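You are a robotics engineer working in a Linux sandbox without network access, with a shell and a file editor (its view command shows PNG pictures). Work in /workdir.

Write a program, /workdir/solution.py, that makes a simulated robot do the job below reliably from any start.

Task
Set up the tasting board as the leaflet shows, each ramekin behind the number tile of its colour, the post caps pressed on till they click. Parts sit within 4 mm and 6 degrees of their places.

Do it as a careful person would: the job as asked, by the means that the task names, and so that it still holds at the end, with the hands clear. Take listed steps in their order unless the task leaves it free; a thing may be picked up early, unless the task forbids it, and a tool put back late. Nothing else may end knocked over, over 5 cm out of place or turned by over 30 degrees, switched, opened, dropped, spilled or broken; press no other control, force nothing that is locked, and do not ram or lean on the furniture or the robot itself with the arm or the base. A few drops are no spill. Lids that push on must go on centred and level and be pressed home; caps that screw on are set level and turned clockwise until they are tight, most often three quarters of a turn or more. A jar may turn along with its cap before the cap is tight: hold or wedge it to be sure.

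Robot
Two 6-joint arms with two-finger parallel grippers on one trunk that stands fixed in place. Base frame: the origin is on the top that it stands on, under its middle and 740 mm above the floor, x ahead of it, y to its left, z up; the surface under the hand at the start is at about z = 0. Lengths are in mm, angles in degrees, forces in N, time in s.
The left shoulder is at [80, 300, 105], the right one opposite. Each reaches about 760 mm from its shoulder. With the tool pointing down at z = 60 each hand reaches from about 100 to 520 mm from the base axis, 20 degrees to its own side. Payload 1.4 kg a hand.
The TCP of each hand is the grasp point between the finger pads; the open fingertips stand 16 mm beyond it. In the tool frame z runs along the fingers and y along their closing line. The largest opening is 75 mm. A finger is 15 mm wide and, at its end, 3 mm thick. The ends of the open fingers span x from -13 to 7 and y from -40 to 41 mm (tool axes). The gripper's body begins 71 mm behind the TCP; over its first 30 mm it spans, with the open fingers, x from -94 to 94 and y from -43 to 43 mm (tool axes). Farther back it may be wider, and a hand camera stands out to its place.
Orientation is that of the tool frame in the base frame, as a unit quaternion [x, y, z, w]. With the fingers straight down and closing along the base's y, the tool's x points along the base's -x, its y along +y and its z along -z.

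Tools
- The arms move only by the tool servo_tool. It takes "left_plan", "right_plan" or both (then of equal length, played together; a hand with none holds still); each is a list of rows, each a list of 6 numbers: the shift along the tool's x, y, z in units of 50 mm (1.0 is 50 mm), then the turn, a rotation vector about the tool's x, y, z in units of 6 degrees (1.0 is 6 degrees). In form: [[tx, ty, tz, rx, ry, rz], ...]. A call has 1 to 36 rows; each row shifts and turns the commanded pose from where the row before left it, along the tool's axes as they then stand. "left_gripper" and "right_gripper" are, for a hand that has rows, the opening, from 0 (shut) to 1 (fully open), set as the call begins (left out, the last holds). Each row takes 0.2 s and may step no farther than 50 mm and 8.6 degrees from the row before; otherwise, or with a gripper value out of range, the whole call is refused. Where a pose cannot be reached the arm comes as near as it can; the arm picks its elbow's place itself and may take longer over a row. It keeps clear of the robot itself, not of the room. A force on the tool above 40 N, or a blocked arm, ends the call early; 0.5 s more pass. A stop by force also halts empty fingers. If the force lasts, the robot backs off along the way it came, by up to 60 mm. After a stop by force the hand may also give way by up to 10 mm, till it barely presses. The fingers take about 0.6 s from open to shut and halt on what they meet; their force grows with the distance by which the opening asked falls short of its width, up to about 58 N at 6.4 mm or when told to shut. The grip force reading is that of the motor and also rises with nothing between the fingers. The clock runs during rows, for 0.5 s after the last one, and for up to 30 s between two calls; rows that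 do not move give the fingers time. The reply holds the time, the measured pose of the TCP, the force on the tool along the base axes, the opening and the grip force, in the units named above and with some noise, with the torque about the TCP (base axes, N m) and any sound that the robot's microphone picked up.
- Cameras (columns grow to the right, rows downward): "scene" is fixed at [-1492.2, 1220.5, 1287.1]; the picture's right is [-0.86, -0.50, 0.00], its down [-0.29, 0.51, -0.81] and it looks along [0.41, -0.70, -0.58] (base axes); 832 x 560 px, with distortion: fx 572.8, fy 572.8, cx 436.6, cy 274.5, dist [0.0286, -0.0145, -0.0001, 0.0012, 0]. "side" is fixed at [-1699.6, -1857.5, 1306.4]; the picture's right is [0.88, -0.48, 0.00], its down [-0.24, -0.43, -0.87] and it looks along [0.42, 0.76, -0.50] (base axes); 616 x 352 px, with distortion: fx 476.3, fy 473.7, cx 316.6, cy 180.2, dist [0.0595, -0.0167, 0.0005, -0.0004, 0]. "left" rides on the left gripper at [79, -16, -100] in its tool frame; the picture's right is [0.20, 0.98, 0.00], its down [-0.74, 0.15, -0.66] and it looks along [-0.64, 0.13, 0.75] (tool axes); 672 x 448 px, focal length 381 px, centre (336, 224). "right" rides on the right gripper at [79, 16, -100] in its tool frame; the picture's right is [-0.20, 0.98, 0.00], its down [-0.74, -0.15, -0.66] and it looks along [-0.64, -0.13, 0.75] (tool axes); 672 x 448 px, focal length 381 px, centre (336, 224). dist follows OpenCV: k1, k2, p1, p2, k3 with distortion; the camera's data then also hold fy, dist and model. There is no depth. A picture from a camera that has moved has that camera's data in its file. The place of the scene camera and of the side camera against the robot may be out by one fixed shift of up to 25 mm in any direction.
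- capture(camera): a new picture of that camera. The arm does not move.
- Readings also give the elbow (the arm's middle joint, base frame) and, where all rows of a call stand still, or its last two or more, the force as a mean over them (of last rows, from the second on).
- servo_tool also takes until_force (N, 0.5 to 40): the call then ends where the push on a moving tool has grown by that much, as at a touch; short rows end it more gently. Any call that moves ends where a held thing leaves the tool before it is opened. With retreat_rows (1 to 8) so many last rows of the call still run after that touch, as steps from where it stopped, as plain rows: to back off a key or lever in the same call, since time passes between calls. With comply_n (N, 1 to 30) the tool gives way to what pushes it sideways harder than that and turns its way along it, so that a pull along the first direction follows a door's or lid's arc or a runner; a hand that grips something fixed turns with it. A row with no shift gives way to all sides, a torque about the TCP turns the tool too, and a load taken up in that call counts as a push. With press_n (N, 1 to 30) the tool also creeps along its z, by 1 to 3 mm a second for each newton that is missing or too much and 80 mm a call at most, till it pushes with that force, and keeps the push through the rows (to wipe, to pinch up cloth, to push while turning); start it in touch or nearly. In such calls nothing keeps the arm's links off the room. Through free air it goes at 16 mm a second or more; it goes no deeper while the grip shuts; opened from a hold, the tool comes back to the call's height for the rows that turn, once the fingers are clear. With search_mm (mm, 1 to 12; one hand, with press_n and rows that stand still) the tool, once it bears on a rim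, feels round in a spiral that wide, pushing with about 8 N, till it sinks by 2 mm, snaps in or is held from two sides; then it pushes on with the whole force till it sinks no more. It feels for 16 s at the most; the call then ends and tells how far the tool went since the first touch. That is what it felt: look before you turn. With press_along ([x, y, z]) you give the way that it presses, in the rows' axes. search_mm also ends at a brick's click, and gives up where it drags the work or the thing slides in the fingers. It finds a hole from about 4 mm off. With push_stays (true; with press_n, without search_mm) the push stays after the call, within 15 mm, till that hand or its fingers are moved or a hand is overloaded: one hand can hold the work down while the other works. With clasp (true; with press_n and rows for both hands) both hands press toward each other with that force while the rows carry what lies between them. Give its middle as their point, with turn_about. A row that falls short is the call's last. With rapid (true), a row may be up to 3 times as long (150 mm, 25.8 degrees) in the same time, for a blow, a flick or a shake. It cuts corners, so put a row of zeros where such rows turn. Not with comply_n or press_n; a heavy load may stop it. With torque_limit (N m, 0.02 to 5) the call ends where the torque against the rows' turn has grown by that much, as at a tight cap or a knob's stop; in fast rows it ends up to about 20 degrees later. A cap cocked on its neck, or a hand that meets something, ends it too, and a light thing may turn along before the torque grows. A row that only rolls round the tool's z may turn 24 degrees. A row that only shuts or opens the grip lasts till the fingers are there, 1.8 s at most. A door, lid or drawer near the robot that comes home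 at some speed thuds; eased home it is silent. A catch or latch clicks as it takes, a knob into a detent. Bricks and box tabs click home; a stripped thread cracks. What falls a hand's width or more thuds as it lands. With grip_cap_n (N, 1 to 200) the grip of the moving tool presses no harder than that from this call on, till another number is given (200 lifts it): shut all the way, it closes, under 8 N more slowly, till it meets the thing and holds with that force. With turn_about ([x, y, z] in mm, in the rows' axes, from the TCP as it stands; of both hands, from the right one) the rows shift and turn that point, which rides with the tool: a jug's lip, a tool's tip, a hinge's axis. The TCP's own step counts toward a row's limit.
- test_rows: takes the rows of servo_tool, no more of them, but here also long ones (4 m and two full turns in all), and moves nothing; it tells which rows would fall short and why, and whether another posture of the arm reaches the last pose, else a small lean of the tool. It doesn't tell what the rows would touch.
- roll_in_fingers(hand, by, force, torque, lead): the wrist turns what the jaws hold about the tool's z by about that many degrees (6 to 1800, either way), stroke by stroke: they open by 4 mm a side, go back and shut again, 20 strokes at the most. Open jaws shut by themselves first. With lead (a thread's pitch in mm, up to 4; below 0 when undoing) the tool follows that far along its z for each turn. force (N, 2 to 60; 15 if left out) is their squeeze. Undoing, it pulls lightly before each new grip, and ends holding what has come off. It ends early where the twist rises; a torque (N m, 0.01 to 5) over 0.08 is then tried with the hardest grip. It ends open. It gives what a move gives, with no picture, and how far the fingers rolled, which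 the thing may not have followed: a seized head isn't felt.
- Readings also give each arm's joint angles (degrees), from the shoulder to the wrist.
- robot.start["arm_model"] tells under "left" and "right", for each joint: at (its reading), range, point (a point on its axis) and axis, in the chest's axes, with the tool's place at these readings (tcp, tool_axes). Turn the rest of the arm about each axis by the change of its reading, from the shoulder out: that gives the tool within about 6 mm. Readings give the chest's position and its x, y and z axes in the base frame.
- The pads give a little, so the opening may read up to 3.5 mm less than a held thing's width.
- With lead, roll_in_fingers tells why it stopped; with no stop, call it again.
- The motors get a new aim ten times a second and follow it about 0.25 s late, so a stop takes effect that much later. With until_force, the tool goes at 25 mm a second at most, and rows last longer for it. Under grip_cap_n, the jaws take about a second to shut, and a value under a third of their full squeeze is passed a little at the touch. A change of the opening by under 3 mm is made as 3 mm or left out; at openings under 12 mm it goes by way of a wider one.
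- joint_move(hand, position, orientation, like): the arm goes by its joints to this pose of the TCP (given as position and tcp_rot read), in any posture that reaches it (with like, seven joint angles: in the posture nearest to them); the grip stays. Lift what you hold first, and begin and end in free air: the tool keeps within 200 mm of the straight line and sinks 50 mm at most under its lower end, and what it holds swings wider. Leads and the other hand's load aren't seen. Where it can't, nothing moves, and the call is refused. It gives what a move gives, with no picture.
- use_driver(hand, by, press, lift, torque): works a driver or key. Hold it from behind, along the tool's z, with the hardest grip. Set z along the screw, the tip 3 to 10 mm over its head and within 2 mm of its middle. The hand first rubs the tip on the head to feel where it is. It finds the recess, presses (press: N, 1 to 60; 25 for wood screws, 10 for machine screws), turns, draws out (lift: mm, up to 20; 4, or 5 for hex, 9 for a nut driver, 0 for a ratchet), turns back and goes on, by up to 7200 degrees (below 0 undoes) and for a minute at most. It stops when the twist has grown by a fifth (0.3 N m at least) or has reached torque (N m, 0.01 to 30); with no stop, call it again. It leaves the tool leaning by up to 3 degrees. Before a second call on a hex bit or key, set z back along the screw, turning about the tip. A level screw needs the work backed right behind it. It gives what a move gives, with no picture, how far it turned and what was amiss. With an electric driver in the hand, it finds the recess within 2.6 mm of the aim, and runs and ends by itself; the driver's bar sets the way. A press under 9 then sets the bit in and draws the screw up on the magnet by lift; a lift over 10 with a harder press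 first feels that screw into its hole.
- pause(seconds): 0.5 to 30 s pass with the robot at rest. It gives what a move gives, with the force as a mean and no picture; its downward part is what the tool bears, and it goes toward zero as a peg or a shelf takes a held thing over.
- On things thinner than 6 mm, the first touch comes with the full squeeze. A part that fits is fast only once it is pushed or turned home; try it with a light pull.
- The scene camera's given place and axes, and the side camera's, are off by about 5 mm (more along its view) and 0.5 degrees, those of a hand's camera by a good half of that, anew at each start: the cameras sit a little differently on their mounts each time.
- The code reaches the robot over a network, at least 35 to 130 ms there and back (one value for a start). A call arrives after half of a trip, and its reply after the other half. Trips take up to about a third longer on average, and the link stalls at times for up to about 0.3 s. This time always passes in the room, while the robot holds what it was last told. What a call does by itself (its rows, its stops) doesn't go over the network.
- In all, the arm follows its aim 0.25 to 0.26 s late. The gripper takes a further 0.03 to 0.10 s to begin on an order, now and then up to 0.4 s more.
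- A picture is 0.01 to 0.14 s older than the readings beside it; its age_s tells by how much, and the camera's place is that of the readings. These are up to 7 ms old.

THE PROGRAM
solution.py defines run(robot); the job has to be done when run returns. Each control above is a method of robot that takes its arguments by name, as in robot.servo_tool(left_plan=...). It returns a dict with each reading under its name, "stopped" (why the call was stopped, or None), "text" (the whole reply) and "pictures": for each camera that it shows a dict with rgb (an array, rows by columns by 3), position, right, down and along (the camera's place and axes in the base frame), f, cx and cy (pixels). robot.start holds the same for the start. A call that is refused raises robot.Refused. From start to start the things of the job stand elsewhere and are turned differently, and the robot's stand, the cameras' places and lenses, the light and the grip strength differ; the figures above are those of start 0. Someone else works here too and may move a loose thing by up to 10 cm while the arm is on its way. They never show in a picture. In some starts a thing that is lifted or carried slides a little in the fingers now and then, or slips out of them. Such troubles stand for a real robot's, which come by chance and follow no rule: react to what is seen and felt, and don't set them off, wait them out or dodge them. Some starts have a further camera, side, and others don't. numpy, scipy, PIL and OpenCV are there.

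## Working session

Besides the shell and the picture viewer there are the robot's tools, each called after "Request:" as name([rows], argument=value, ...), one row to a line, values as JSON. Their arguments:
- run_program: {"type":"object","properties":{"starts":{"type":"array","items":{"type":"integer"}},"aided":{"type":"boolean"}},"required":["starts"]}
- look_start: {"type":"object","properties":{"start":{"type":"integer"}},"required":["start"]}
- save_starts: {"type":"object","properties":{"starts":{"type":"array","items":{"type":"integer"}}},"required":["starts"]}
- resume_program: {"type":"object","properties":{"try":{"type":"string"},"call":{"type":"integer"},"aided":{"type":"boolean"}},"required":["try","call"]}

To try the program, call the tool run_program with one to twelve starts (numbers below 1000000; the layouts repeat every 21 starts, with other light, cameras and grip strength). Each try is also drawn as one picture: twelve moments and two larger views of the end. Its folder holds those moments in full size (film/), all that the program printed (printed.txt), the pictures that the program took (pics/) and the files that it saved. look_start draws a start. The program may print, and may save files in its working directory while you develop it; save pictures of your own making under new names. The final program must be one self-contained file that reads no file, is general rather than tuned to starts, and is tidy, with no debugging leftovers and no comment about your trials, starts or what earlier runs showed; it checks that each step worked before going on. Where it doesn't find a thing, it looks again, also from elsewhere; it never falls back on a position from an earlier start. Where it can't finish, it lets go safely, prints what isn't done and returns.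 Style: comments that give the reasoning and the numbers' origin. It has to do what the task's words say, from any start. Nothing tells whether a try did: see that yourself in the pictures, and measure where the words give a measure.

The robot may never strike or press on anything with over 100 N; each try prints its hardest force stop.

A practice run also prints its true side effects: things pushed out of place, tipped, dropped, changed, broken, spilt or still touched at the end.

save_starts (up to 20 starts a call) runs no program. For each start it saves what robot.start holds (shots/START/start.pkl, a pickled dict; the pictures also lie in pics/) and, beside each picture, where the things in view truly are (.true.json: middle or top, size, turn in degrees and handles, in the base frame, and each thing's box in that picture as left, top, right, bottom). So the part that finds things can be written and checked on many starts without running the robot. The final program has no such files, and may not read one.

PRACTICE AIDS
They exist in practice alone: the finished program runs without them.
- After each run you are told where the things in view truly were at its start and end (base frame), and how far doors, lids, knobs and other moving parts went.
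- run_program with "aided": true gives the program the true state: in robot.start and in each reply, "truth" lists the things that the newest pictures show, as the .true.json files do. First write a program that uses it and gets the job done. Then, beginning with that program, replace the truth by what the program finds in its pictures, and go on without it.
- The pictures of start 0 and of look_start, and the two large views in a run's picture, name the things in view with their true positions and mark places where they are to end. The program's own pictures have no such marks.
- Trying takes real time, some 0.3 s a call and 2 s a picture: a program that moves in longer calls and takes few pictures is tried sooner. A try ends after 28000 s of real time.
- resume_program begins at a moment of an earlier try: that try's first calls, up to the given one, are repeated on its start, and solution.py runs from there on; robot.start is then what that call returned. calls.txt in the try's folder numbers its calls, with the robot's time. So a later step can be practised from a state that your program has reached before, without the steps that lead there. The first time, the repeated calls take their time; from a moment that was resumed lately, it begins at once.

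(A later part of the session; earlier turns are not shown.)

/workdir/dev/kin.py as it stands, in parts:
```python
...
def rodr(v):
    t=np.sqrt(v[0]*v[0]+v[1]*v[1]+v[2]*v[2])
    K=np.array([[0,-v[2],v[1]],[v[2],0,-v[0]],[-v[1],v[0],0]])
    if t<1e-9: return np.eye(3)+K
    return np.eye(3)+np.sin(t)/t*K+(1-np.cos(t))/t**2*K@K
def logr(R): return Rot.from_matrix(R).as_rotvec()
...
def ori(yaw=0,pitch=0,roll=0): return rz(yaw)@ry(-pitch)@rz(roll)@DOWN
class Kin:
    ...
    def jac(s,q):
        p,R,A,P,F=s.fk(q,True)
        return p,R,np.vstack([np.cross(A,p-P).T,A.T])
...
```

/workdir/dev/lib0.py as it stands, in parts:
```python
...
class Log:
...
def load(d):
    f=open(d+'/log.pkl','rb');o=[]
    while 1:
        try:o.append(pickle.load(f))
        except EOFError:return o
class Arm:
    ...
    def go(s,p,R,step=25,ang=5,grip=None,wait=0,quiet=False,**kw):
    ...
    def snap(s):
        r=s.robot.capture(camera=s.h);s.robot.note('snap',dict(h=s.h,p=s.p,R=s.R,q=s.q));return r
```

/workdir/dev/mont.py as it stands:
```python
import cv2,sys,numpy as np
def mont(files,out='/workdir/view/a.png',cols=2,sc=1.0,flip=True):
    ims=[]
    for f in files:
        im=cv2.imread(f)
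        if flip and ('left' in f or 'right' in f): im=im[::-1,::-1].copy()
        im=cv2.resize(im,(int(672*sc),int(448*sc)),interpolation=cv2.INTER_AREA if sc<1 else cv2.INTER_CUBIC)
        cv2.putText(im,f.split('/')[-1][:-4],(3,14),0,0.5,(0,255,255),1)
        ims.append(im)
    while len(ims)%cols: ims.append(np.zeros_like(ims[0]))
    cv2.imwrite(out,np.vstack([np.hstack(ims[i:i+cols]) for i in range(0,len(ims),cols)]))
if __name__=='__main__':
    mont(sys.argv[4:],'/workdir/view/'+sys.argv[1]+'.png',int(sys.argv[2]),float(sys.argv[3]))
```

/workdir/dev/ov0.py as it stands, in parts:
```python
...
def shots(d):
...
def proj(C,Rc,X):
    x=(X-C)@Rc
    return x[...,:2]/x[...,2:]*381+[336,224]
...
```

```bash
cd /workdir; cat > solution.py <<'E'
import sys; sys.path.insert(0,'/workdir/dev')
from lib0 import *
def run(robot):
    robot=Log(robot)
    L=Arm(robot,'left');Rr=Arm(robot,'right')
    L.go([400,290,180],ori(0,25))
    Rr.go(Rr.cp+[0,0,25],Rr.cR)
    Rr.go([380,-290,200],ori(0,25))
    # fingers against the wall
    L.go([400,290,330],ori(0,70));Rr.go([400,-290,330],ori(0,70))
    for g in (1,.66,.33,0):
        for A in (L,Rr): A.go(A.cp,A.cR,grip=g,wait=4);A.snap();print(A.r[A.h+'_gripper_width'])
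    # the left hand from the right one
    Rr.go([330,-130,330],ori(75,50),grip=1)
    for p,o,g in (([340,60,300],(0,30),1),([340,60,300],(0,30),0),([340,60,300],(-45,45),1),([340,60,300],(-70,60),1),([340,60,300],(20,60),1),([340,60,300],(0,80),1)):
        if L.go(p,ori(*o),wait=4,grip=g): Rr.snap();L.snap()
    L.go([350,250,200],ori(-10,30),grip=1)
    Rr.go([330,-200,220],ori(10,30))
    for p,o in (([400,-200,150],(0,5)),([420,-170,120],(20,20)),([400,-240,110],(40,20)),([370,-200,80],(0,25)),([390,-260,140],(70,10)),([380,-300,170],(0,10)),([420,-300,170],(-30,15)),([380,-330,130],(-10,35)),([390,-380,150],(30,30)),([420,-280,130],(-40,40)),([300,-200,150],(0,10)),([250,-50,120],(0,0)),([230,-50,90],(20,10)),([260,-80,120],(80,0))):
        if Rr.go(p,ori(*o),wait=2): Rr.snap()
    Rr.go([300,-250,200],ori(10,30))
    for p,o in (([300,250,140],(0,0)),([290,240,70],(0,5)),([250,230,60],(-20,15)),([240,140,80],(-10,10)),([320,170,70],(0,0)),([330,130,70],(-80,0)),([380,270,90],(0,0)),([360,270,70],(0,25)),([200,100,140],(0,-5)),([150,100,120],(-20,-15))):
        if L.go(p,ori(*o),wait=2): L.snap()
E
```

```text
(no output)
```

Request:
run_program(starts=[0], aided=true)

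```text
start 0: the program ran to its end; ended at 118 s after 82 calls; force stops 0; side effects: none; picture: runs/005_start0/film.png
truly, at the start (base frame, mm): tasting board middle [449.0, 32.0, 12.0], turned -82.0 degrees; tasting ramekin middle [483.0, 275.0, 17.0], turned -99.0 degrees; number tile middle [250.0, 114.0, 23.0], turned -98.0 degrees; tasting spoon middle [441.0, -375.0, 70.0], turned -59.0 degrees; tasting ramekin middle [398.0, 273.0, 17.0], turned -71.0 degrees; number tile middle [229.0, -28.0, 23.0], turned -98.0 degrees; tasting spoon middle [493.0, -345.0, 70.0], turned -59.0 degrees; tasting ramekin middle [460.0, 357.0, 17.0], turned -81.0 degrees; number tile middle [260.0, 185.0, 23.0], turned -98.0 degrees; tasting spoon middle [544.0, -314.0, 70.0], turned -59.0 degrees; tasting ramekin middle [333.0, 373.0, 17.0], turned -88.0 degrees; number tile middle [239.0, 43.0, 23.0], turned -98.0 degrees; tasting spoon middle [596.0, -284.0, 70.0], turned -59.0 degrees; rail post middle [441.0, -183.0, 49.0], turned -87.0 degrees; rail post middle [512.0, -179.0, 49.0], turned -87.0 degrees; spoon rail middle [343.0, 16.0, 6.0], turned -84.0 degrees
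truly, at the end (base frame, mm): tasting board middle [449.0, 32.0, 12.0], turned -82.0 degrees; tasting ramekin middle [483.0, 275.0, 17.0], turned -99.0 degrees; number tile middle [250.0, 114.0, 23.0], turned -98.0 degrees; tasting spoon middle [441.0, -375.0, 70.0], turned -59.0 degrees; tasting ramekin middle [333.0, 304.0, 17.0], turned -72.0 degrees; number tile middle [229.0, -28.0, 23.0], turned -98.0 degrees; tasting spoon middle [493.0, -345.0, 70.0], turned -59.0 degrees; tasting ramekin middle [460.0, 357.0, 17.0], turned -81.0 degrees; number tile middle [260.0, 185.0, 23.0], turned -98.0 degrees; tasting spoon middle [544.0, -314.0, 70.0], turned -59.0 degrees; tasting ramekin middle [333.0, 373.0, 17.0], turned -88.0 degrees; number tile middle [239.0, 43.0, 23.0], turned -98.0 degrees; tasting spoon middle [596.0, -284.0, 70.0], turned -59.0 degrees; rail post middle [441.0, -183.0, 49.0], turned -87.0 degrees; rail post middle [512.0, -179.0, 49.0], turned -87.0 degrees; spoon rail middle [343.0, 16.0, 6.0], turned -84.0 degrees
] [0.9 0.4 1.3] dq [ 0.3  0.2  1.4 -1.3 -1.1 -1. ] [-2.8, -0.2, -3.8] None
right 66.6 cmd [ 420. -300.  170.] err [-5.2  3.8  2.1] [0.8 0.1 1. ] dq [ 0.2 -1.1  1.   0.1 -1.  -0.6] [-8.1, -0.7, -4.5] None
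right 68.9 cmd [ 380. -330.  130.] err [-2.8 -0.5 -1.1] [-0.5  1.7 -1.2] dq [ 0.5  0.9 -1.1  2.   1.5  1.1] [5.2, 1.2, 3.4] None
right 71.9 cmd [ 390. -380.  150.] err [-0.5  0.5 -0.6] [-1.  -0.6 -0.8] dq [ 0.5 -1.2  1.6 -1.6  1.1  1. ] [-5.7, 4.1, -4.2] None
right 76.1 cmd [ 420. -280.  130.] err [-0.5  1.8 -1. ] [ 0.6 -0.6  0.6] dq [ 0.1 -0.8  1.2 -1.4 -0.6 -0.4] [-5.2, -3.6, -3.2] None
right 79.2 cmd [ 300. -200.  150.] err [ 1.6 -1.8 -9.4] [-1.   0.5 -1.5] dq [-0.   0.8  1.4 -1.3  1.   1.3] [1.3, -0.5, -2.5] None
right 81.8 cmd [250. -50. 120.] err [ 4.5 -1.6 -0.9] [ 0.  -1.3  0.5] dq [-0.2 -0.4  0.4 -1.   1.  -0.7] [-3.8, -6.9, -3.5] None
right 83.9 cmd [230. -50.  90.] err [-1.5  0.  -2.9] [-0.8  1.9 -1.1] dq [-0.4  1.6 -1.1  1.3 -1.   0.9] [3.7, 4.9, 2.0] None
right 87.7 cmd [260. -80. 120.] err [1.3 0.8 1.1] [ 0.3 -1.2 -0.6] dq [ 0.3 -0.6  0.5 -0.9  0.8  0.9] [-5.3, -5.7, -4.1] None
right 91.7 cmd [ 300. -250.  200.] err [-2.5  1.9  0.6] [-1.   1.5  0.9] dq [ 1.2  1.3 -1.4  1.9  0.7 -0.1] [4.0, 1.2, 4.6] None
left 94.2 cmd [300. 250. 140.] err [-0.7  1.9 -1.5] [ 0.3 -0.6 -1.1] dq [ 0.1 -0.7  1.  -0.8  0.5 -1. ] [-5.1, 1.8, -3.2] None
left 95.9 cmd [290. 240.  70.] err [-0.2  0.6  0.8] [-0.1  1.3 -0.2] dq [-0.3  1.1 -1.1  1.2 -0.4 -0.6] [6.1, -0.3, 2.0] None
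left 98.1 cmd [250. 230.  60.] err [0.7 1.7 1.8] [0.3 1.  1.6] dq [-0.6  0.9 -1.   1.2  0.1  1. ] [5.1, -0.7, 1.8] None
left 100.0 cmd [240. 140.  80.] err [-2.8  1.2 -1.6] [-1.   0.1 -0.6] dq [-0.3 -1.2  1.5 -0.9 -1.  -0.8] [-3.3, 6.6, -3.9] None
left 102.0 cmd [320. 170.  70.] err [-0.8 -0.9 -0.6] [ 0.5 -1.   0.8] dq [ 0.5 -0.8  0.9 -0.8  0.9  1.3] [-6.9, 1.8, -2.5] None
left 106.4 cmd [330. 130.  70.] err [0.7 4.9 0.9] [ 0.1 -0.8  1.6] dq [-0.5 -0.9  1.1 -0.6  0.6  0.9] [-4.4, 4.9, -2.6] None
left 110.8 cmd [380. 270.  90.] err [-2.4  1.9  0.4] [ 0.5 -0.8 -1.1] dq [ 0.1 -1.4  1.6 -1.1  0.5 -1. ] [-9.1, -0.2, -3.3] None
left 112.9 cmd [360. 270.  70.] err [-1.3  0.5 -0.8] [-0.5  1.3 -0.5] dq [-0.6  0.8 -0.8  1.3 -1.  -0.6] [5.1, 1.8, 1.1] None
left 116.1 cmd [200. 100. 140.] err [ 4.5  2.4 -3.5] [ 0.2 -1.1 -0.7] dq [-0.4 -0.2  0.8 -1.2  0.9 -1.1] [-4.2, 4.9, -4.1] None
left 118.2 cmd [150. 100. 120.] err [ 8.  -4.8  3.5] [-1.5 -2.5  1.3] dq [-0.5 -1.  -0.8 -1.1  0.9  1. ] [1.9, 1.6, 2.7] None
```

```bash
cd /workdir/runs/005_start0/pics; grep -n UNRE ../printed.txt; F=$(ls *left.png *right.png | sort | tail -n +3); python3 /workdir/dev/mont.py a 4 0.55 $(echo "$F" | head -20); python3 /workdir/dev/mont.py b 4 .55 $(echo "$F" | tail -n +21)
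```

```text
23:UNREACHABLE left [340.  60. 300.] -6.50615911561514
24:UNREACHABLE left [340.  60. 300.] -6.50615911561514
27:UNREACHABLE left [340.  60. 300.] -2.500623184618062
```

View /workdir/view/a.png

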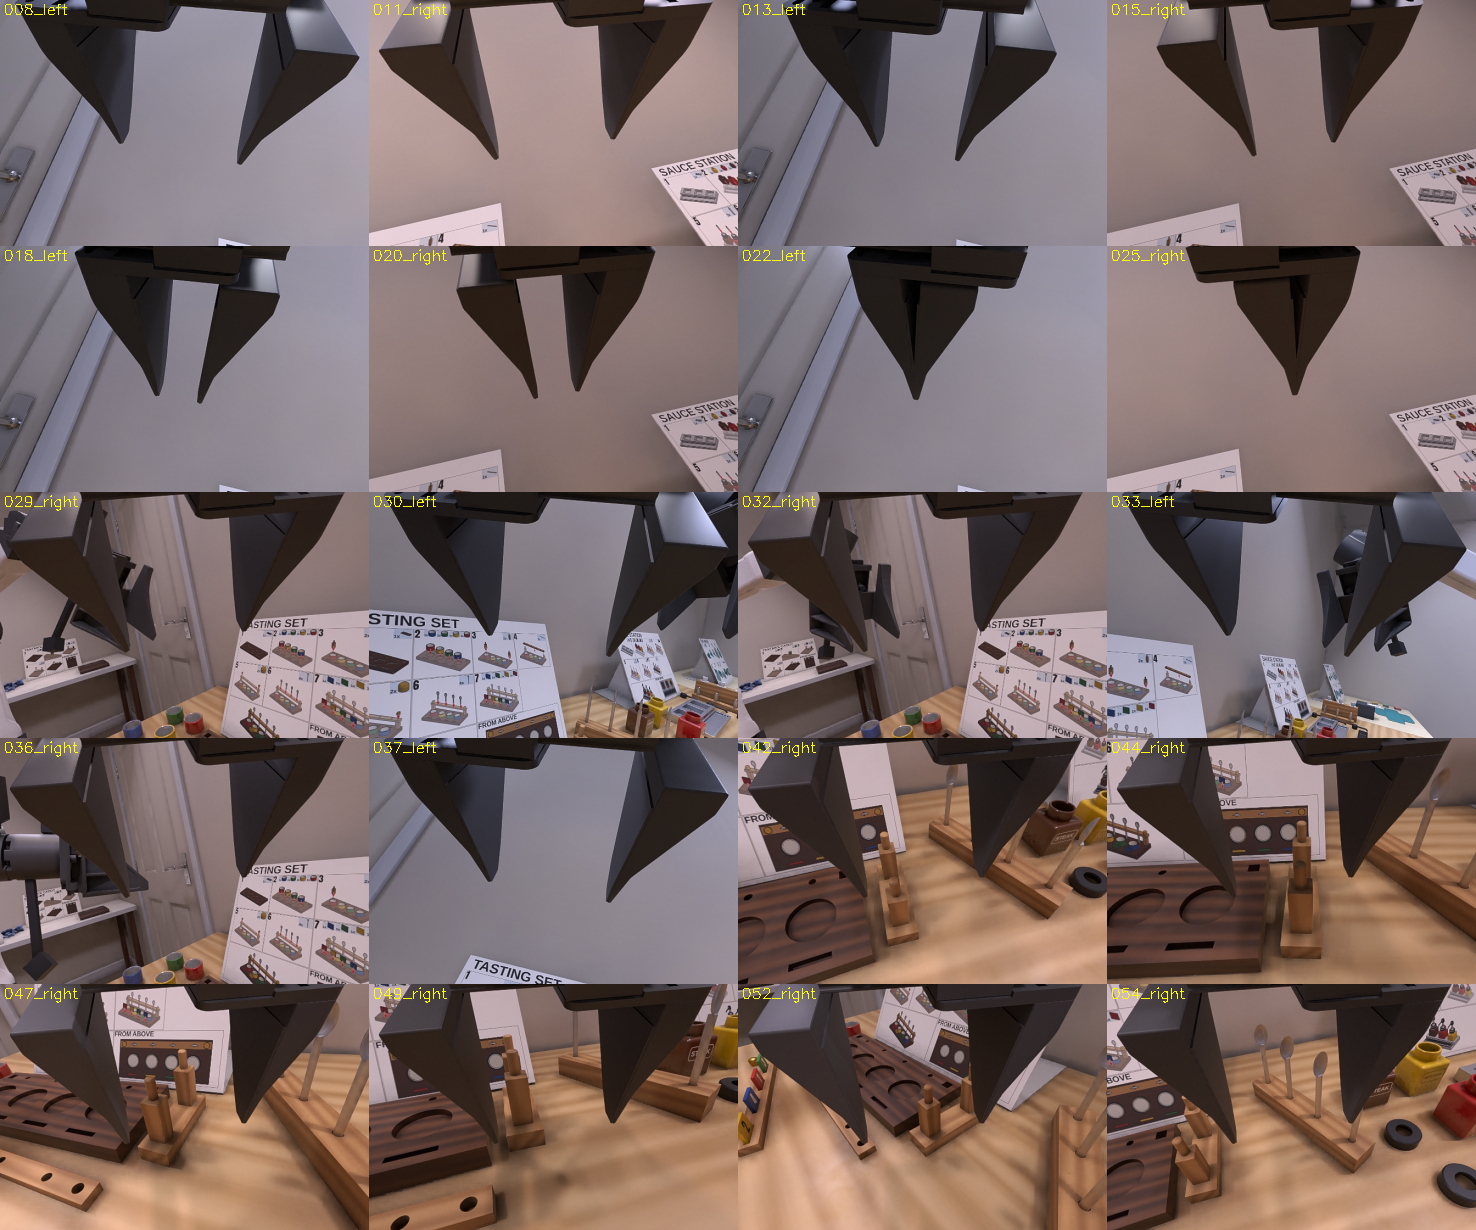

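View /workdir/view/b.png

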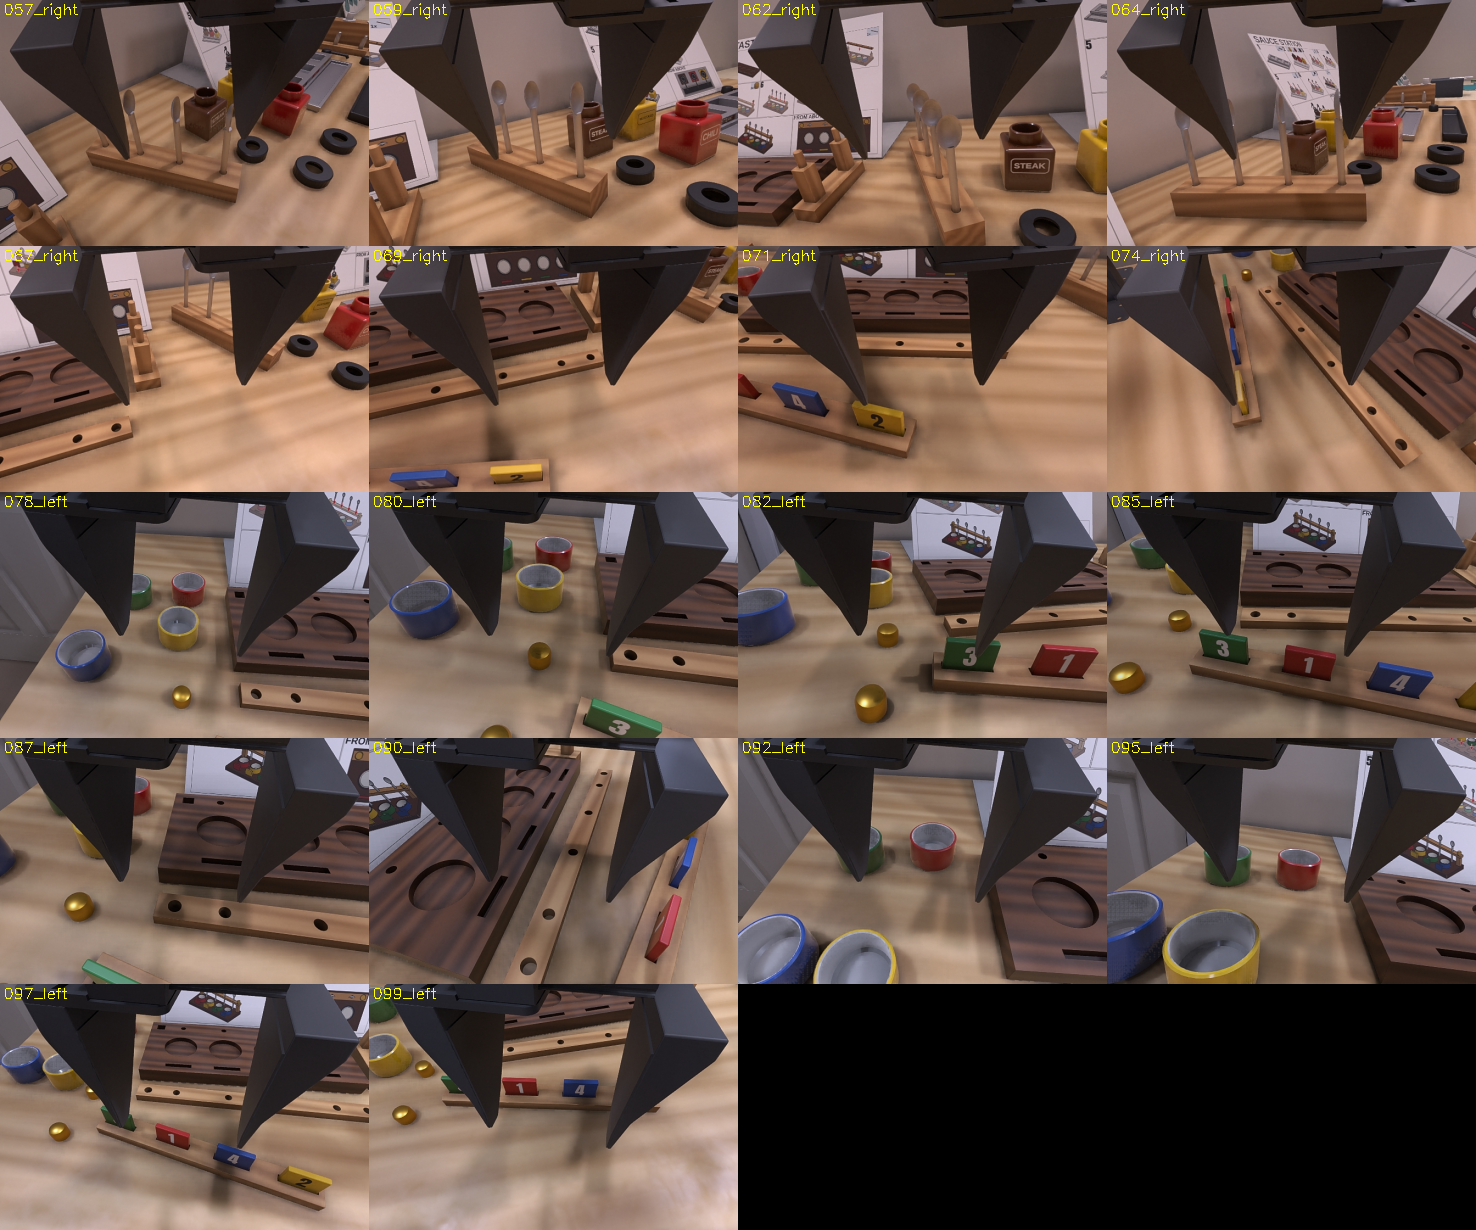

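```bash
cd /workdir/runs/005_start0/pics; cat > /workdir/dev/crop.py <<'E'
import cv2,sys,numpy as np
def crops(L,out,cols=3,size=(500,500)):
    ims=[]
    for f,x,y,w in L:
        im=cv2.imread(f)[::-1,::-1] if isinstance(f,str) else f
        h=w*size[1]/size[0];k=size[0]/w
        im=cv2.warpAffine(np.ascontiguousarray(im),np.float32([[k,0,-(x-w/2)*k],[0,k,-(y-h/2)*k]]),size,flags=cv2.INTER_CUBIC)
        if isinstance(f,str):cv2.putText(im,f.split('/')[-1][:-4],(3,14),0,0.5,(0,255,255),1)
        ims.append(im)
    while len(ims)%cols: ims.append(np.zeros_like(ims[0]))
    cv2.imwrite('/workdir/view/'+out+'.png',np.vstack([np.hstack(ims[i:i+cols]) for i in range(0,len(ims),cols)]))
E
PYTHONPATH=/workdir/dev python3 - <<'E'
from crop import *
crops([('059_right.png',330,260,280),('062_right.png',370,280,280),('064_right.png',150,280,250),('049_right.png',270,200,240),('047_right.png',310,220,240),('082_left.png',260,330,200),('087_left.png',260,310,300),('090_left.png',330,330,240),('057_right.png',300,260,260)],'a')
E
```

```text
Traceback (most recent call last):
  File "<stdin>", line 1, in <module>
  File "/workdir/dev/crop.py", line 1, in <module>
    import cv2,sys,numpy as np
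ModuleNotFoundError: No module named 'cv2'
```

View /workdir/view/a.png

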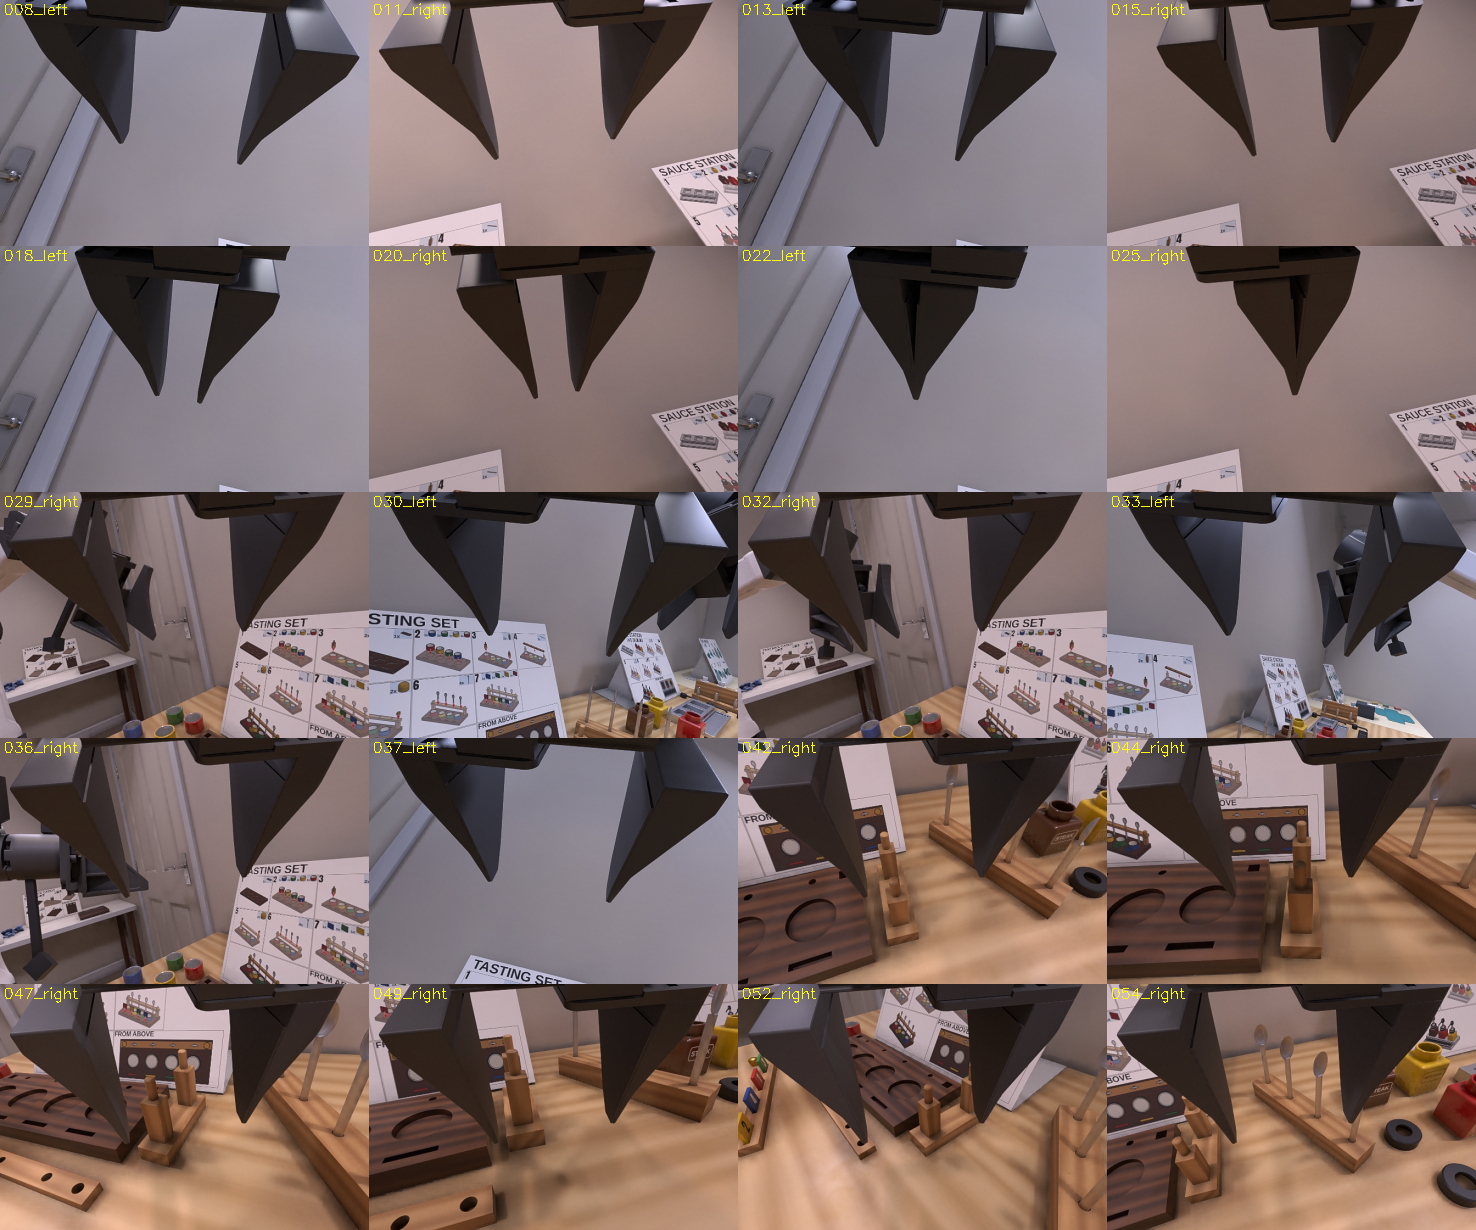

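```bash
cd /workdir/dev; python3 - <<'E'
from crop import *
D='../runs/005_start0/pics/'
crops([(D+a,*b) for a,*b in [('059_right.png',330,260,280),('062_right.png',370,280,280),('064_right.png',150,280,250),('049_right.png',270,200,240),('047_right.png',310,220,240),('082_left.png',260,330,200),('087_left.png',260,310,300),('090_left.png',330,330,240),('057_right.png',300,260,260)]],'a')
E
```

```text
(no output)
```

View /workdir/view/a.png

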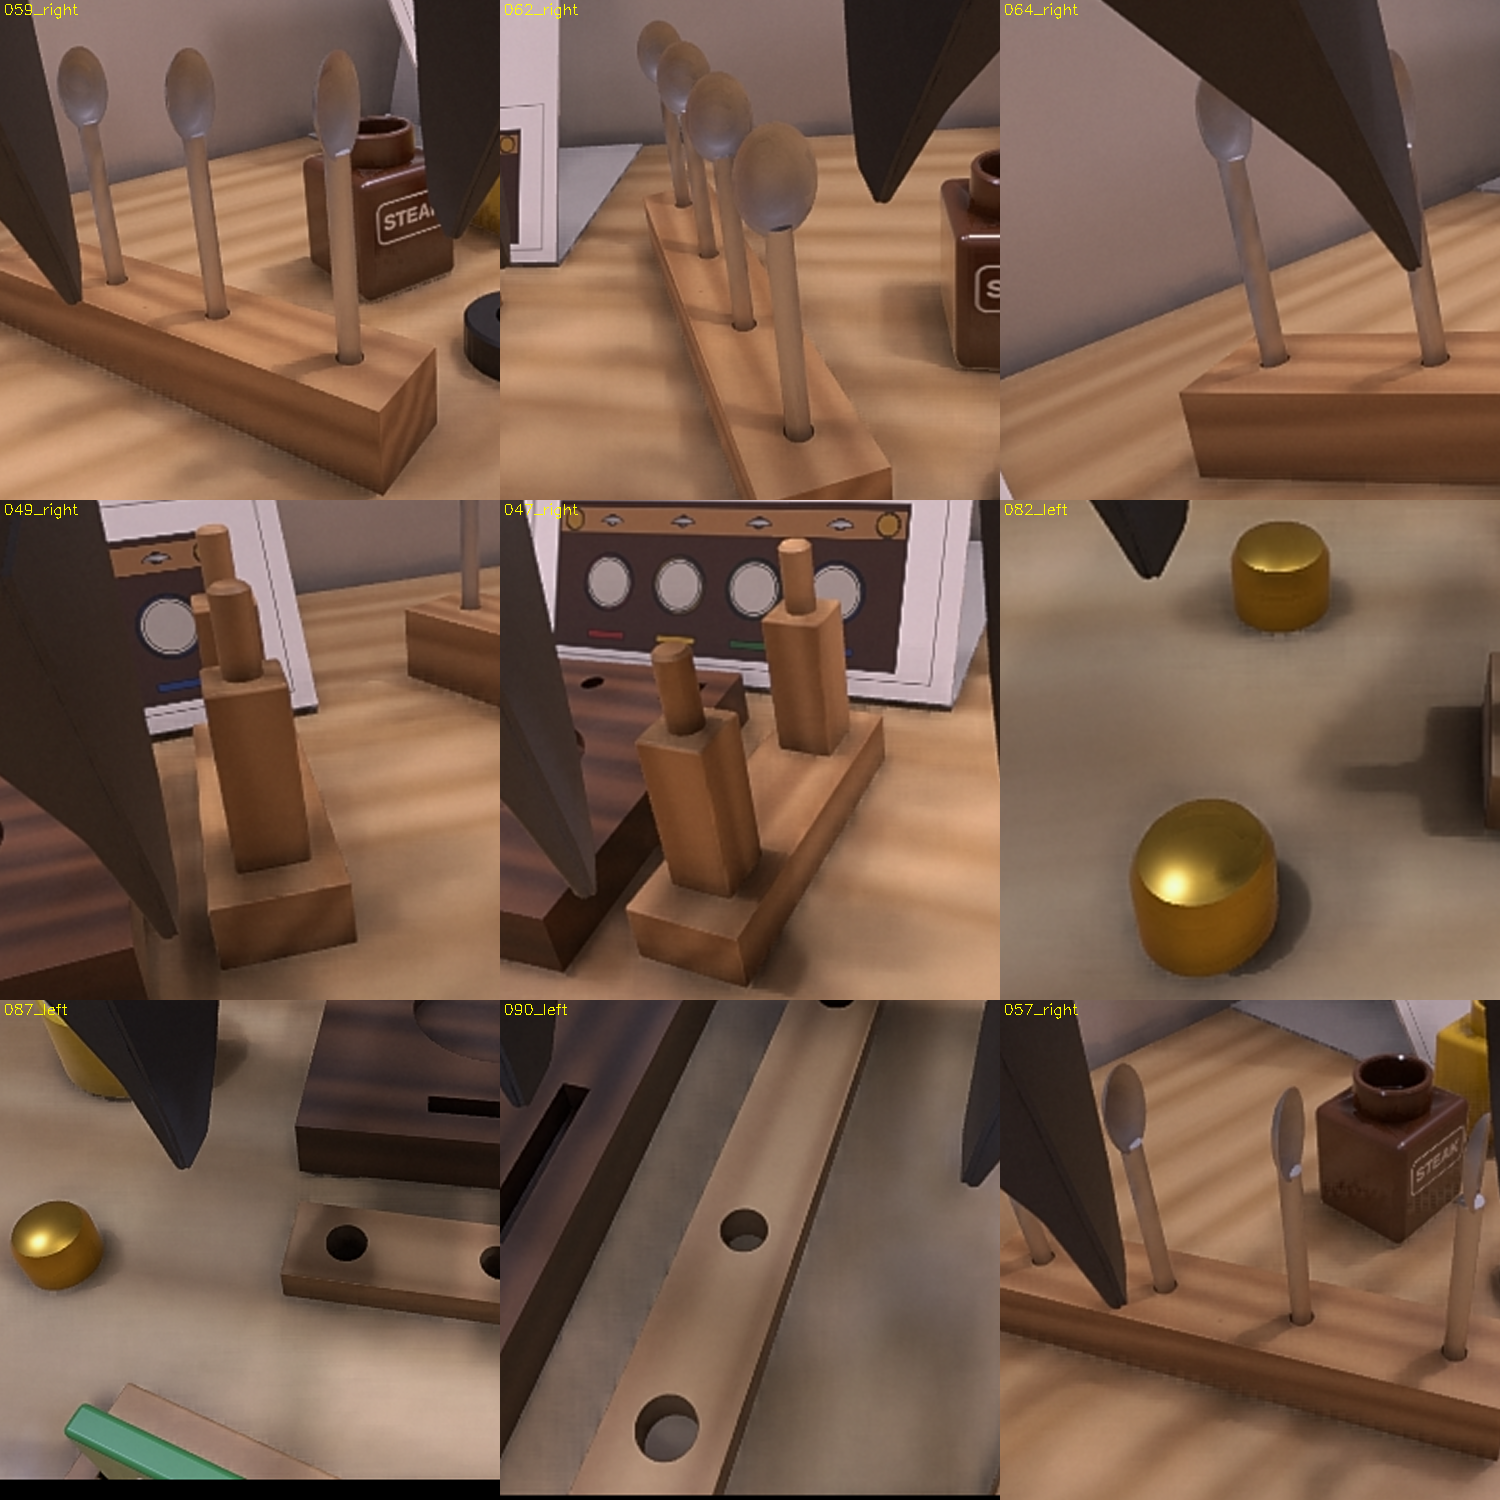

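```bash
cd /workdir/dev; python3 - <<'E'
import cv2,numpy as np
D='../runs/005_start0/pics/'
def g(f,x0,y0,w,h,k):
    im=cv2.imread(f)[::-1,::-1][y0:y0+h,x0:x0+w]
    im=((im/255.)**.55*255).astype(np.uint8)
    return cv2.resize(im,None,fx=k,fy=k,interpolation=cv2.INTER_CUBIC)
a=g(D+'008_left.png',0,0,672,320,2.25)
b=np.hstack([g('../runs/004_start0/pics/148_right.png',140,170,252,220,3),g('../runs/004_start0/pics/156_right.png',140,170,252,220,3)])
cv2.imwrite('../view/a.png',np.vstack([a,b]))
E
```

```text
(no output)
```

View /workdir/view/a.png

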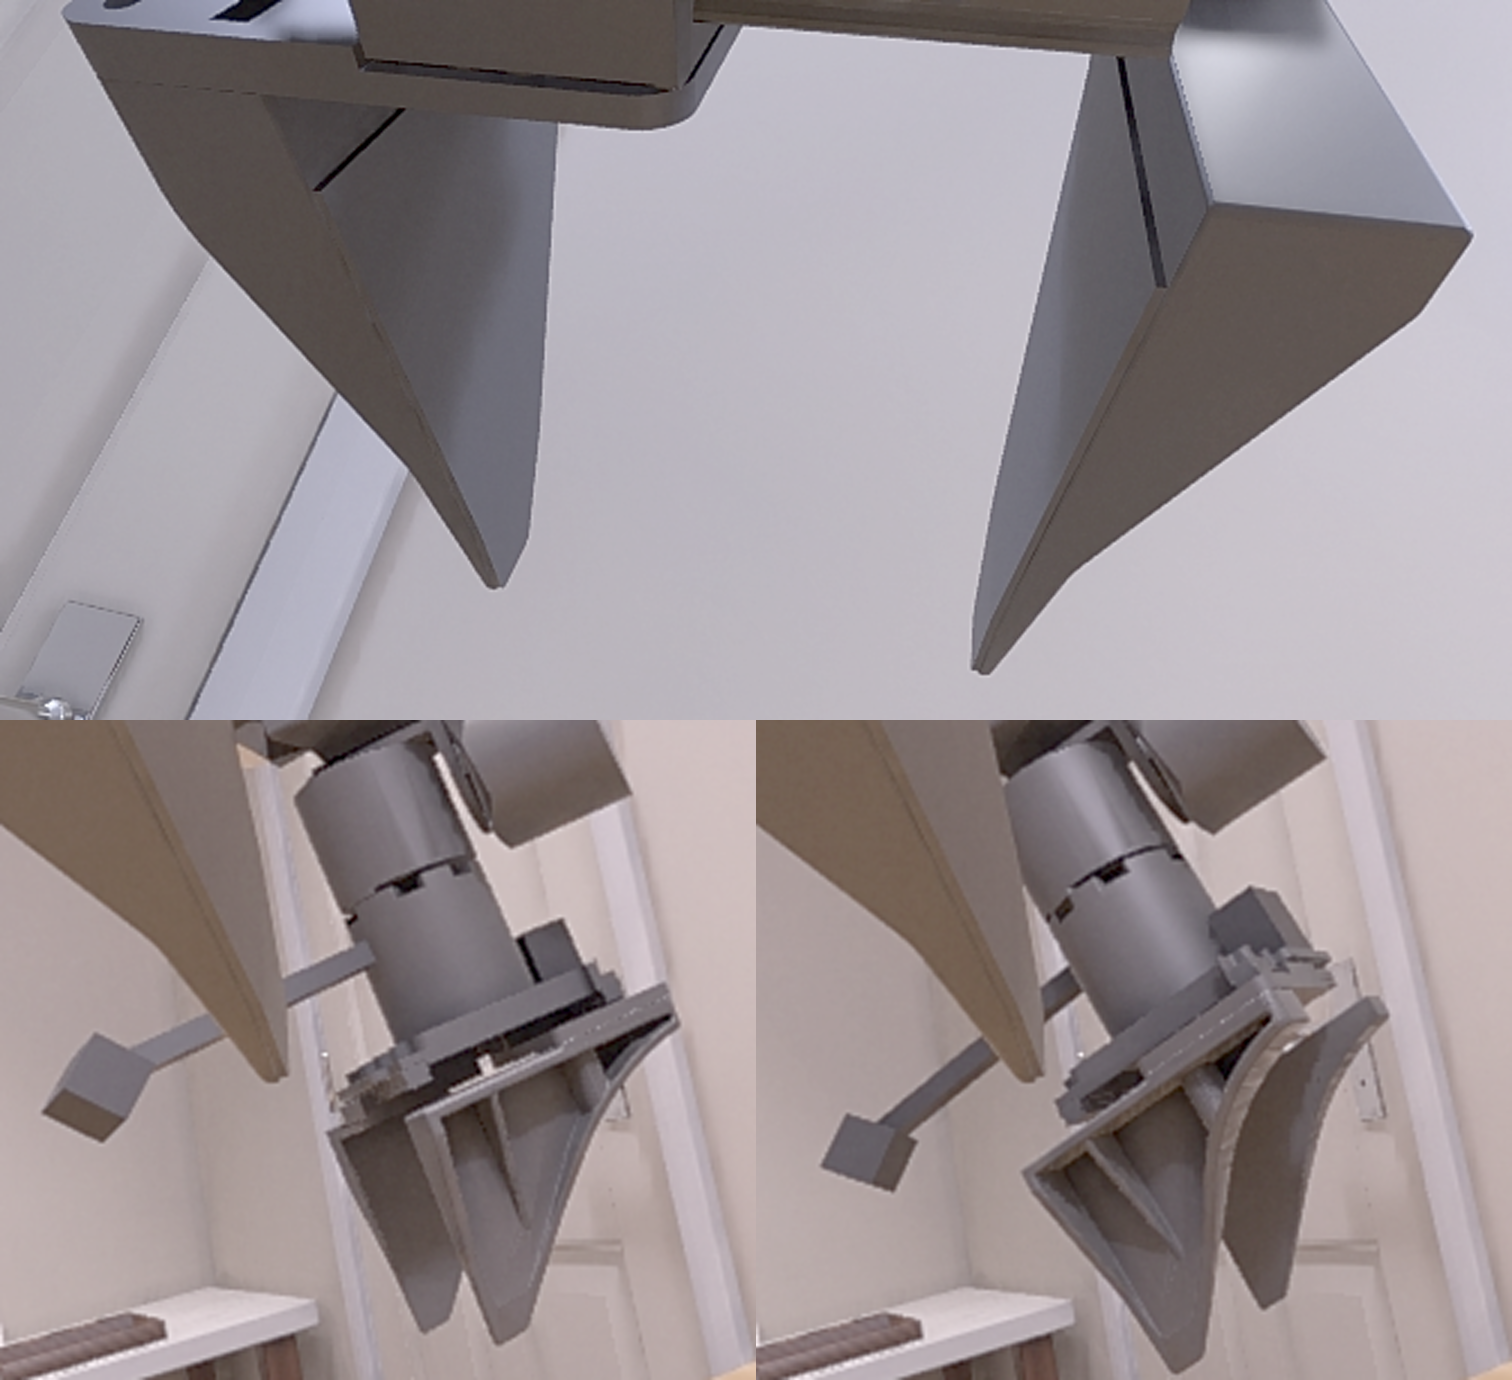

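```bash
cd /workdir/dev; cat > fing.py <<'E'
from ov0 import *
from scipy.optimize import least_squares
from scipy.ndimage import map_coordinates
st,S=shots('../runs/005_start0')
s=S[0];c=s['R'].T@(s['C']-s['p']);Rc=s['R'].T@s['Rc']
c=c+[1.5,-2.6,0];Rc=rodr(np.radians([0,-.4,0]))@Rc
far=dict(A=(503,587),A2=(486,585),F=(528,537),B=(412,470),C=(180,220),D=(100,78),E=(265,98),Pd=(315,190))
near=dict(A=(972,668),A2=(990,673),F=(974,610),B=(1070,576),C=(1420,315),D=(1473,236),E=(1212,205),Pd=(1162,288))
un=lambda p:np.array([671-((p[0]+.5)/2.25-.5),447-((p[1]+.5)/2.25-.5)])
for k in far:
    f=lambda x:np.r_[proj(c,Rc,x)-un(far[k]),proj(c,Rc,x*[1,-1,1])-un(near[k])]
    r=least_squares(f,np.array([0,40.,0]));print(k,r.x.round(1),r.fun.round(1))
for p in ((557,125),(545,300),(535,450),(405,110)):
    d=Rc@np.r_[(un(p)-[336,224])/381,1];print(p,(c+d*(38.5-c[1])/d[1]).round(1))
for i in range(8): print(S[i]['h'],S[i]['last'][S[i]['h']+'_gripper_width'])
for sd in range(21):
    st=pickle.load(open(f'../shots/{sd}/start.pkl','rb'));o=[]
    for h in('left','right'):
        p=st['pictures'][h];R=Rot.from_quat(st[h+'_tcp_rot']).as_matrix();Rc=R.T@np.array([p['right'],p['down'],p['along']]).T
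        if sd==0: globals()['R0'+h]=Rc
        o+=[(R.T@(p['position']-st[h+'_position'])).round(1),np.degrees(logr(Rc@globals()['R0'+h].T)).round(1),p['f'],p['cx'],p['cy'],'dist' in p]
    print(sd,*o)
E
python3 fing.py
```

```text
A [ 8.  37.5 13.5] [-0.   0.2  0.  -0.2]
A2 [ 8.6 40.1 13.1] [-0.   0.1  0.  -0.1]
F [-2.7 37.5 13.6] [-0.   0.2  0.  -0.2]
B [  8.4  44.9 -12.6] [ 0.1 -0.4 -0.1  0.4]
C [ -3.9  71.5 -44.8] [-1.4 11.9  1.1 -9.8]
D [  7.3  62.9 -62.9] [ 0.5 -5.  -0.4  4. ]
E [ 10.5  41.8 -64.7] [ 0.3 -2.9 -0.3  2.5]
Pd [  9.3  41.2 -55.6] [ 0.  -0.4 -0.   0.3]
(557, 125) [-44.9  38.5 -37.9]
(545, 300) [-28.6  38.5 -16.3]
(535, 450) [-13.7  38.5   3.8]
(405, 110) [ -6.1  38.5 -57.2]
left 75.1
right 75.1
left 49.9
right 49.9
left 24.9
right 24.9
left 0.0
right 0.0
0 [ 78.  -16.  -99.8] [0. 0. 0.] 381.0 336.0 224.0 False [  78.9   17.6 -100.8] [ 0.  0. -0.] 381.0 336.0 224.0 False
1 [  78.2  -15.7 -100. ] [ 0.1 -0.2 -0.1] 381.0 336.0 224.0 False [  78.7   17.5 -100.8] [-0.  -0.  -0.1] 381.0 336.0 224.0 False
2 [  78.5  -15.8 -100.3] [ 0.  -0.2 -0.1] 381.0 336.0 224.0 False [  78.6   17.7 -100.8] [-0.   0.1 -0.2] 381.0 336.0 224.0 False
3 [ 78.1 -15.9 -99.8] [ 0.  -0.2 -0.2] 381.0 336.0 224.0 False [  79.2   17.7 -100.7] [ 0.1 -0.1 -0.2] 381.0 336.0 224.0 False
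4 [ 78.4 -15.8 -99.9] [-0.1 -0.3 -0.1] 381.0 336.0 224.0 False [  78.9   17.2 -100.6] [ 0.  -0.1 -0.3] 381.0 336.0 224.0 False
5 [  78.2  -15.8 -100. ] [ 0.1 -0.2 -0.1] 381.0 336.0 224.0 False [  78.8   17.7 -100.5] [ 0.2  0.  -0.1] 381.0 336.0 224.0 False
6 [  78.4  -15.7 -100.4] [ 0.  -0.1 -0.1] 381.0 336.0 224.0 False [  78.7   17.6 -100.5] [ 0.  -0.  -0.2] 381.0 336.0 224.0 False
7 [ 78.4 -15.9 -99.9] [ 0.  -0.3 -0.2] 381.0 336.0 224.0 False [  78.7   17.8 -100.5] [ 0.1  0.1 -0.2] 381.0 336.0 224.0 False
8 [  78.1  -15.8 -100.2] [-0.  -0.1 -0.2] 381.0 336.0 224.0 False [  78.8   17.6 -100.3] [ 0.1 -0.1 -0.2] 381.0 336.0 224.0 False
9 [ 77.9 -15.6 -99.9] [ 0.1 -0.2 -0. ] 381.0 336.0 224.0 False [  78.7   17.5 -100.5] [ 0.1 -0.  -0.2] 381.0 336.0 224.0 False
10 [ 78.4 -15.5 -99.9] [ 0.  -0.2 -0.1] 381.0 336.0 224.0 False [  79.1   17.7 -101. ] [ 0.1  0.  -0.1] 381.0 336.0 224.0 False
11 [  78.3  -16.2 -100.2] [-0.1 -0.2 -0.1] 381.0 336.0 224.0 False [  78.6   17.3 -100.8] [ 0.  -0.1 -0.1] 381.0 336.0 224.0 False
12 [ 78.4 -15.6 -99.7] [ 0.1 -0.3 -0.1] 381.0 336.0 224.0 False [ 77.6  17.1 -99. ] [ 0.   0.1 -0.2] 381.0 336.0 224.0 False
13 [ 78.2 -16.2 -99.8] [-0.1 -0.1 -0.1] 381.0 336.0 224.0 False [  78.8   17.4 -100.4] [ 0.   0.  -0.1] 381.0 336.0 224.0 False
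14 [ 78.3 -15.8 -99.9] [ 0.1 -0.2 -0.2] 381.0 336.0 224.0 False [  79.3   17.5 -100.7] [ 0.1  0.  -0.1] 381.0 336.0 224.0 False
15 [  78.3  -15.9 -100.1] [ 0.1 -0.1 -0.2] 381.0 336.0 224.0 False [  78.8   17.7 -100.6] [ 0.1  0.  -0.2] 381.0 336.0 224.0 False
16 [  78.4  -15.7 -100.1] [-0.  -0.2 -0.1] 381.0 336.0 224.0 False [  78.9   17.3 -100.5] [-0.  -0.  -0.1] 381.0 336.0 224.0 False
17 [ 78.1 -15.7 -99.8] [ 0.2 -0.1 -0.1] 381.0 336.0 224.0 False [  78.9   17.4 -100.6] [ 0.  -0.  -0.2] 381.0 336.0 224.0 False
18 [  78.   -15.8 -100.2] [ 0.1 -0.1 -0.1] 381.0 336.0 224.0 False [  79.    17.3 -101. ] [-0.   0.1 -0. ] 381.0 336.0 224.0 False
19 [  78.4  -15.7 -100.3] [ 0.1 -0.2  0. ] 381.0 336.0 224.0 False [  78.9   17.6 -100.5] [ 0.1 -0.  -0.1] 381.0 336.0 224.0 False
20 [  78.1  -15.8 -100.3] [ 0.2 -0.1 -0.1] 381.0 336.0 224.0 False [  79.1   17.4 -100.4] [ 0.2  0.  -0.2] 381.0 336.0 224.0 False
```

```bash
cd /workdir/dev; python3 - <<'E'
from lib0 import *
D={'left':[],'right':[]}
for d in ('004','005'):
    log=load(f'../runs/{d}_start0');st=log[0][2];K={h:Kin(st,h) for h in D}
    for (n,k,r),(n2,k2,c) in zip(log,log[1:]):
        if n=='servo_tool' and k2=='cmd':
            h=c['h'];p,R,Jm=K[h].jac(c['q'])
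            F=r.get(h+'_mean force',r[h+'_ft_force'])
            tau=Jm.T@np.r_[np.array(F)/1000,r[h+'_ft_torque']]
            D[h].append(np.r_[tau,c['q']-c['qc'],h+'_mean force' in r])
for h in D:
    A=np.array(D[h]);A=A[A[:,12]>0]
    for j in range(6):
        co=np.polyfit(A[:,j],np.degrees(A[:,6+j]),1);res=np.degrees(A[:,6+j])-np.polyval(co,A[:,j])
        print(h,j,'deg/Nm %.3f kp %.1f off %.2f rms %.2f'%(co[0],np.degrees(1)/co[0],co[1],res.std()),'tau range',np.percentile(A[:,j],[10,90]).round(2))
E
```

```text
left 0 deg/Nm 1.007 kp 56.9 off 0.01 rms 0.27 tau range [-0.49  0.17]
left 1 deg/Nm -0.708 kp -81.0 off 0.25 rms 0.76 tau range [-0.98  1.63]
left 2 deg/Nm 0.458 kp 125.0 off -0.05 rms 0.53 tau range [-2.56  3.44]
left 3 deg/Nm -0.406 kp -141.2 off 0.33 rms 0.97 tau range [-1.69  2.64]
left 4 deg/Nm -1.405 kp -40.8 off 0.07 rms 0.80 tau range [-0.07  0.23]
left 5 deg/Nm 3.911 kp 14.7 off 0.22 rms 0.55 tau range [-0.36  0.16]
right 0 deg/Nm 0.672 kp 85.3 off 0.11 rms 0.23 tau range [-0.44  0.35]
right 1 deg/Nm -0.778 kp -73.7 off 0.29 rms 0.84 tau range [-0.84  1.41]
right 2 deg/Nm 0.421 kp 136.1 off 0.08 rms 0.50 tau range [-2.38  2.77]
right 3 deg/Nm -0.497 kp -115.2 off 0.16 rms 1.18 tau range [-1.66  2.11]
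right 4 deg/Nm -0.741 kp -77.3 off 0.21 rms 0.96 tau range [-0.19  0.21]
right 5 deg/Nm 2.783 kp 20.6 off 0.25 rms 0.57 tau range [-0.22  0.31]
```

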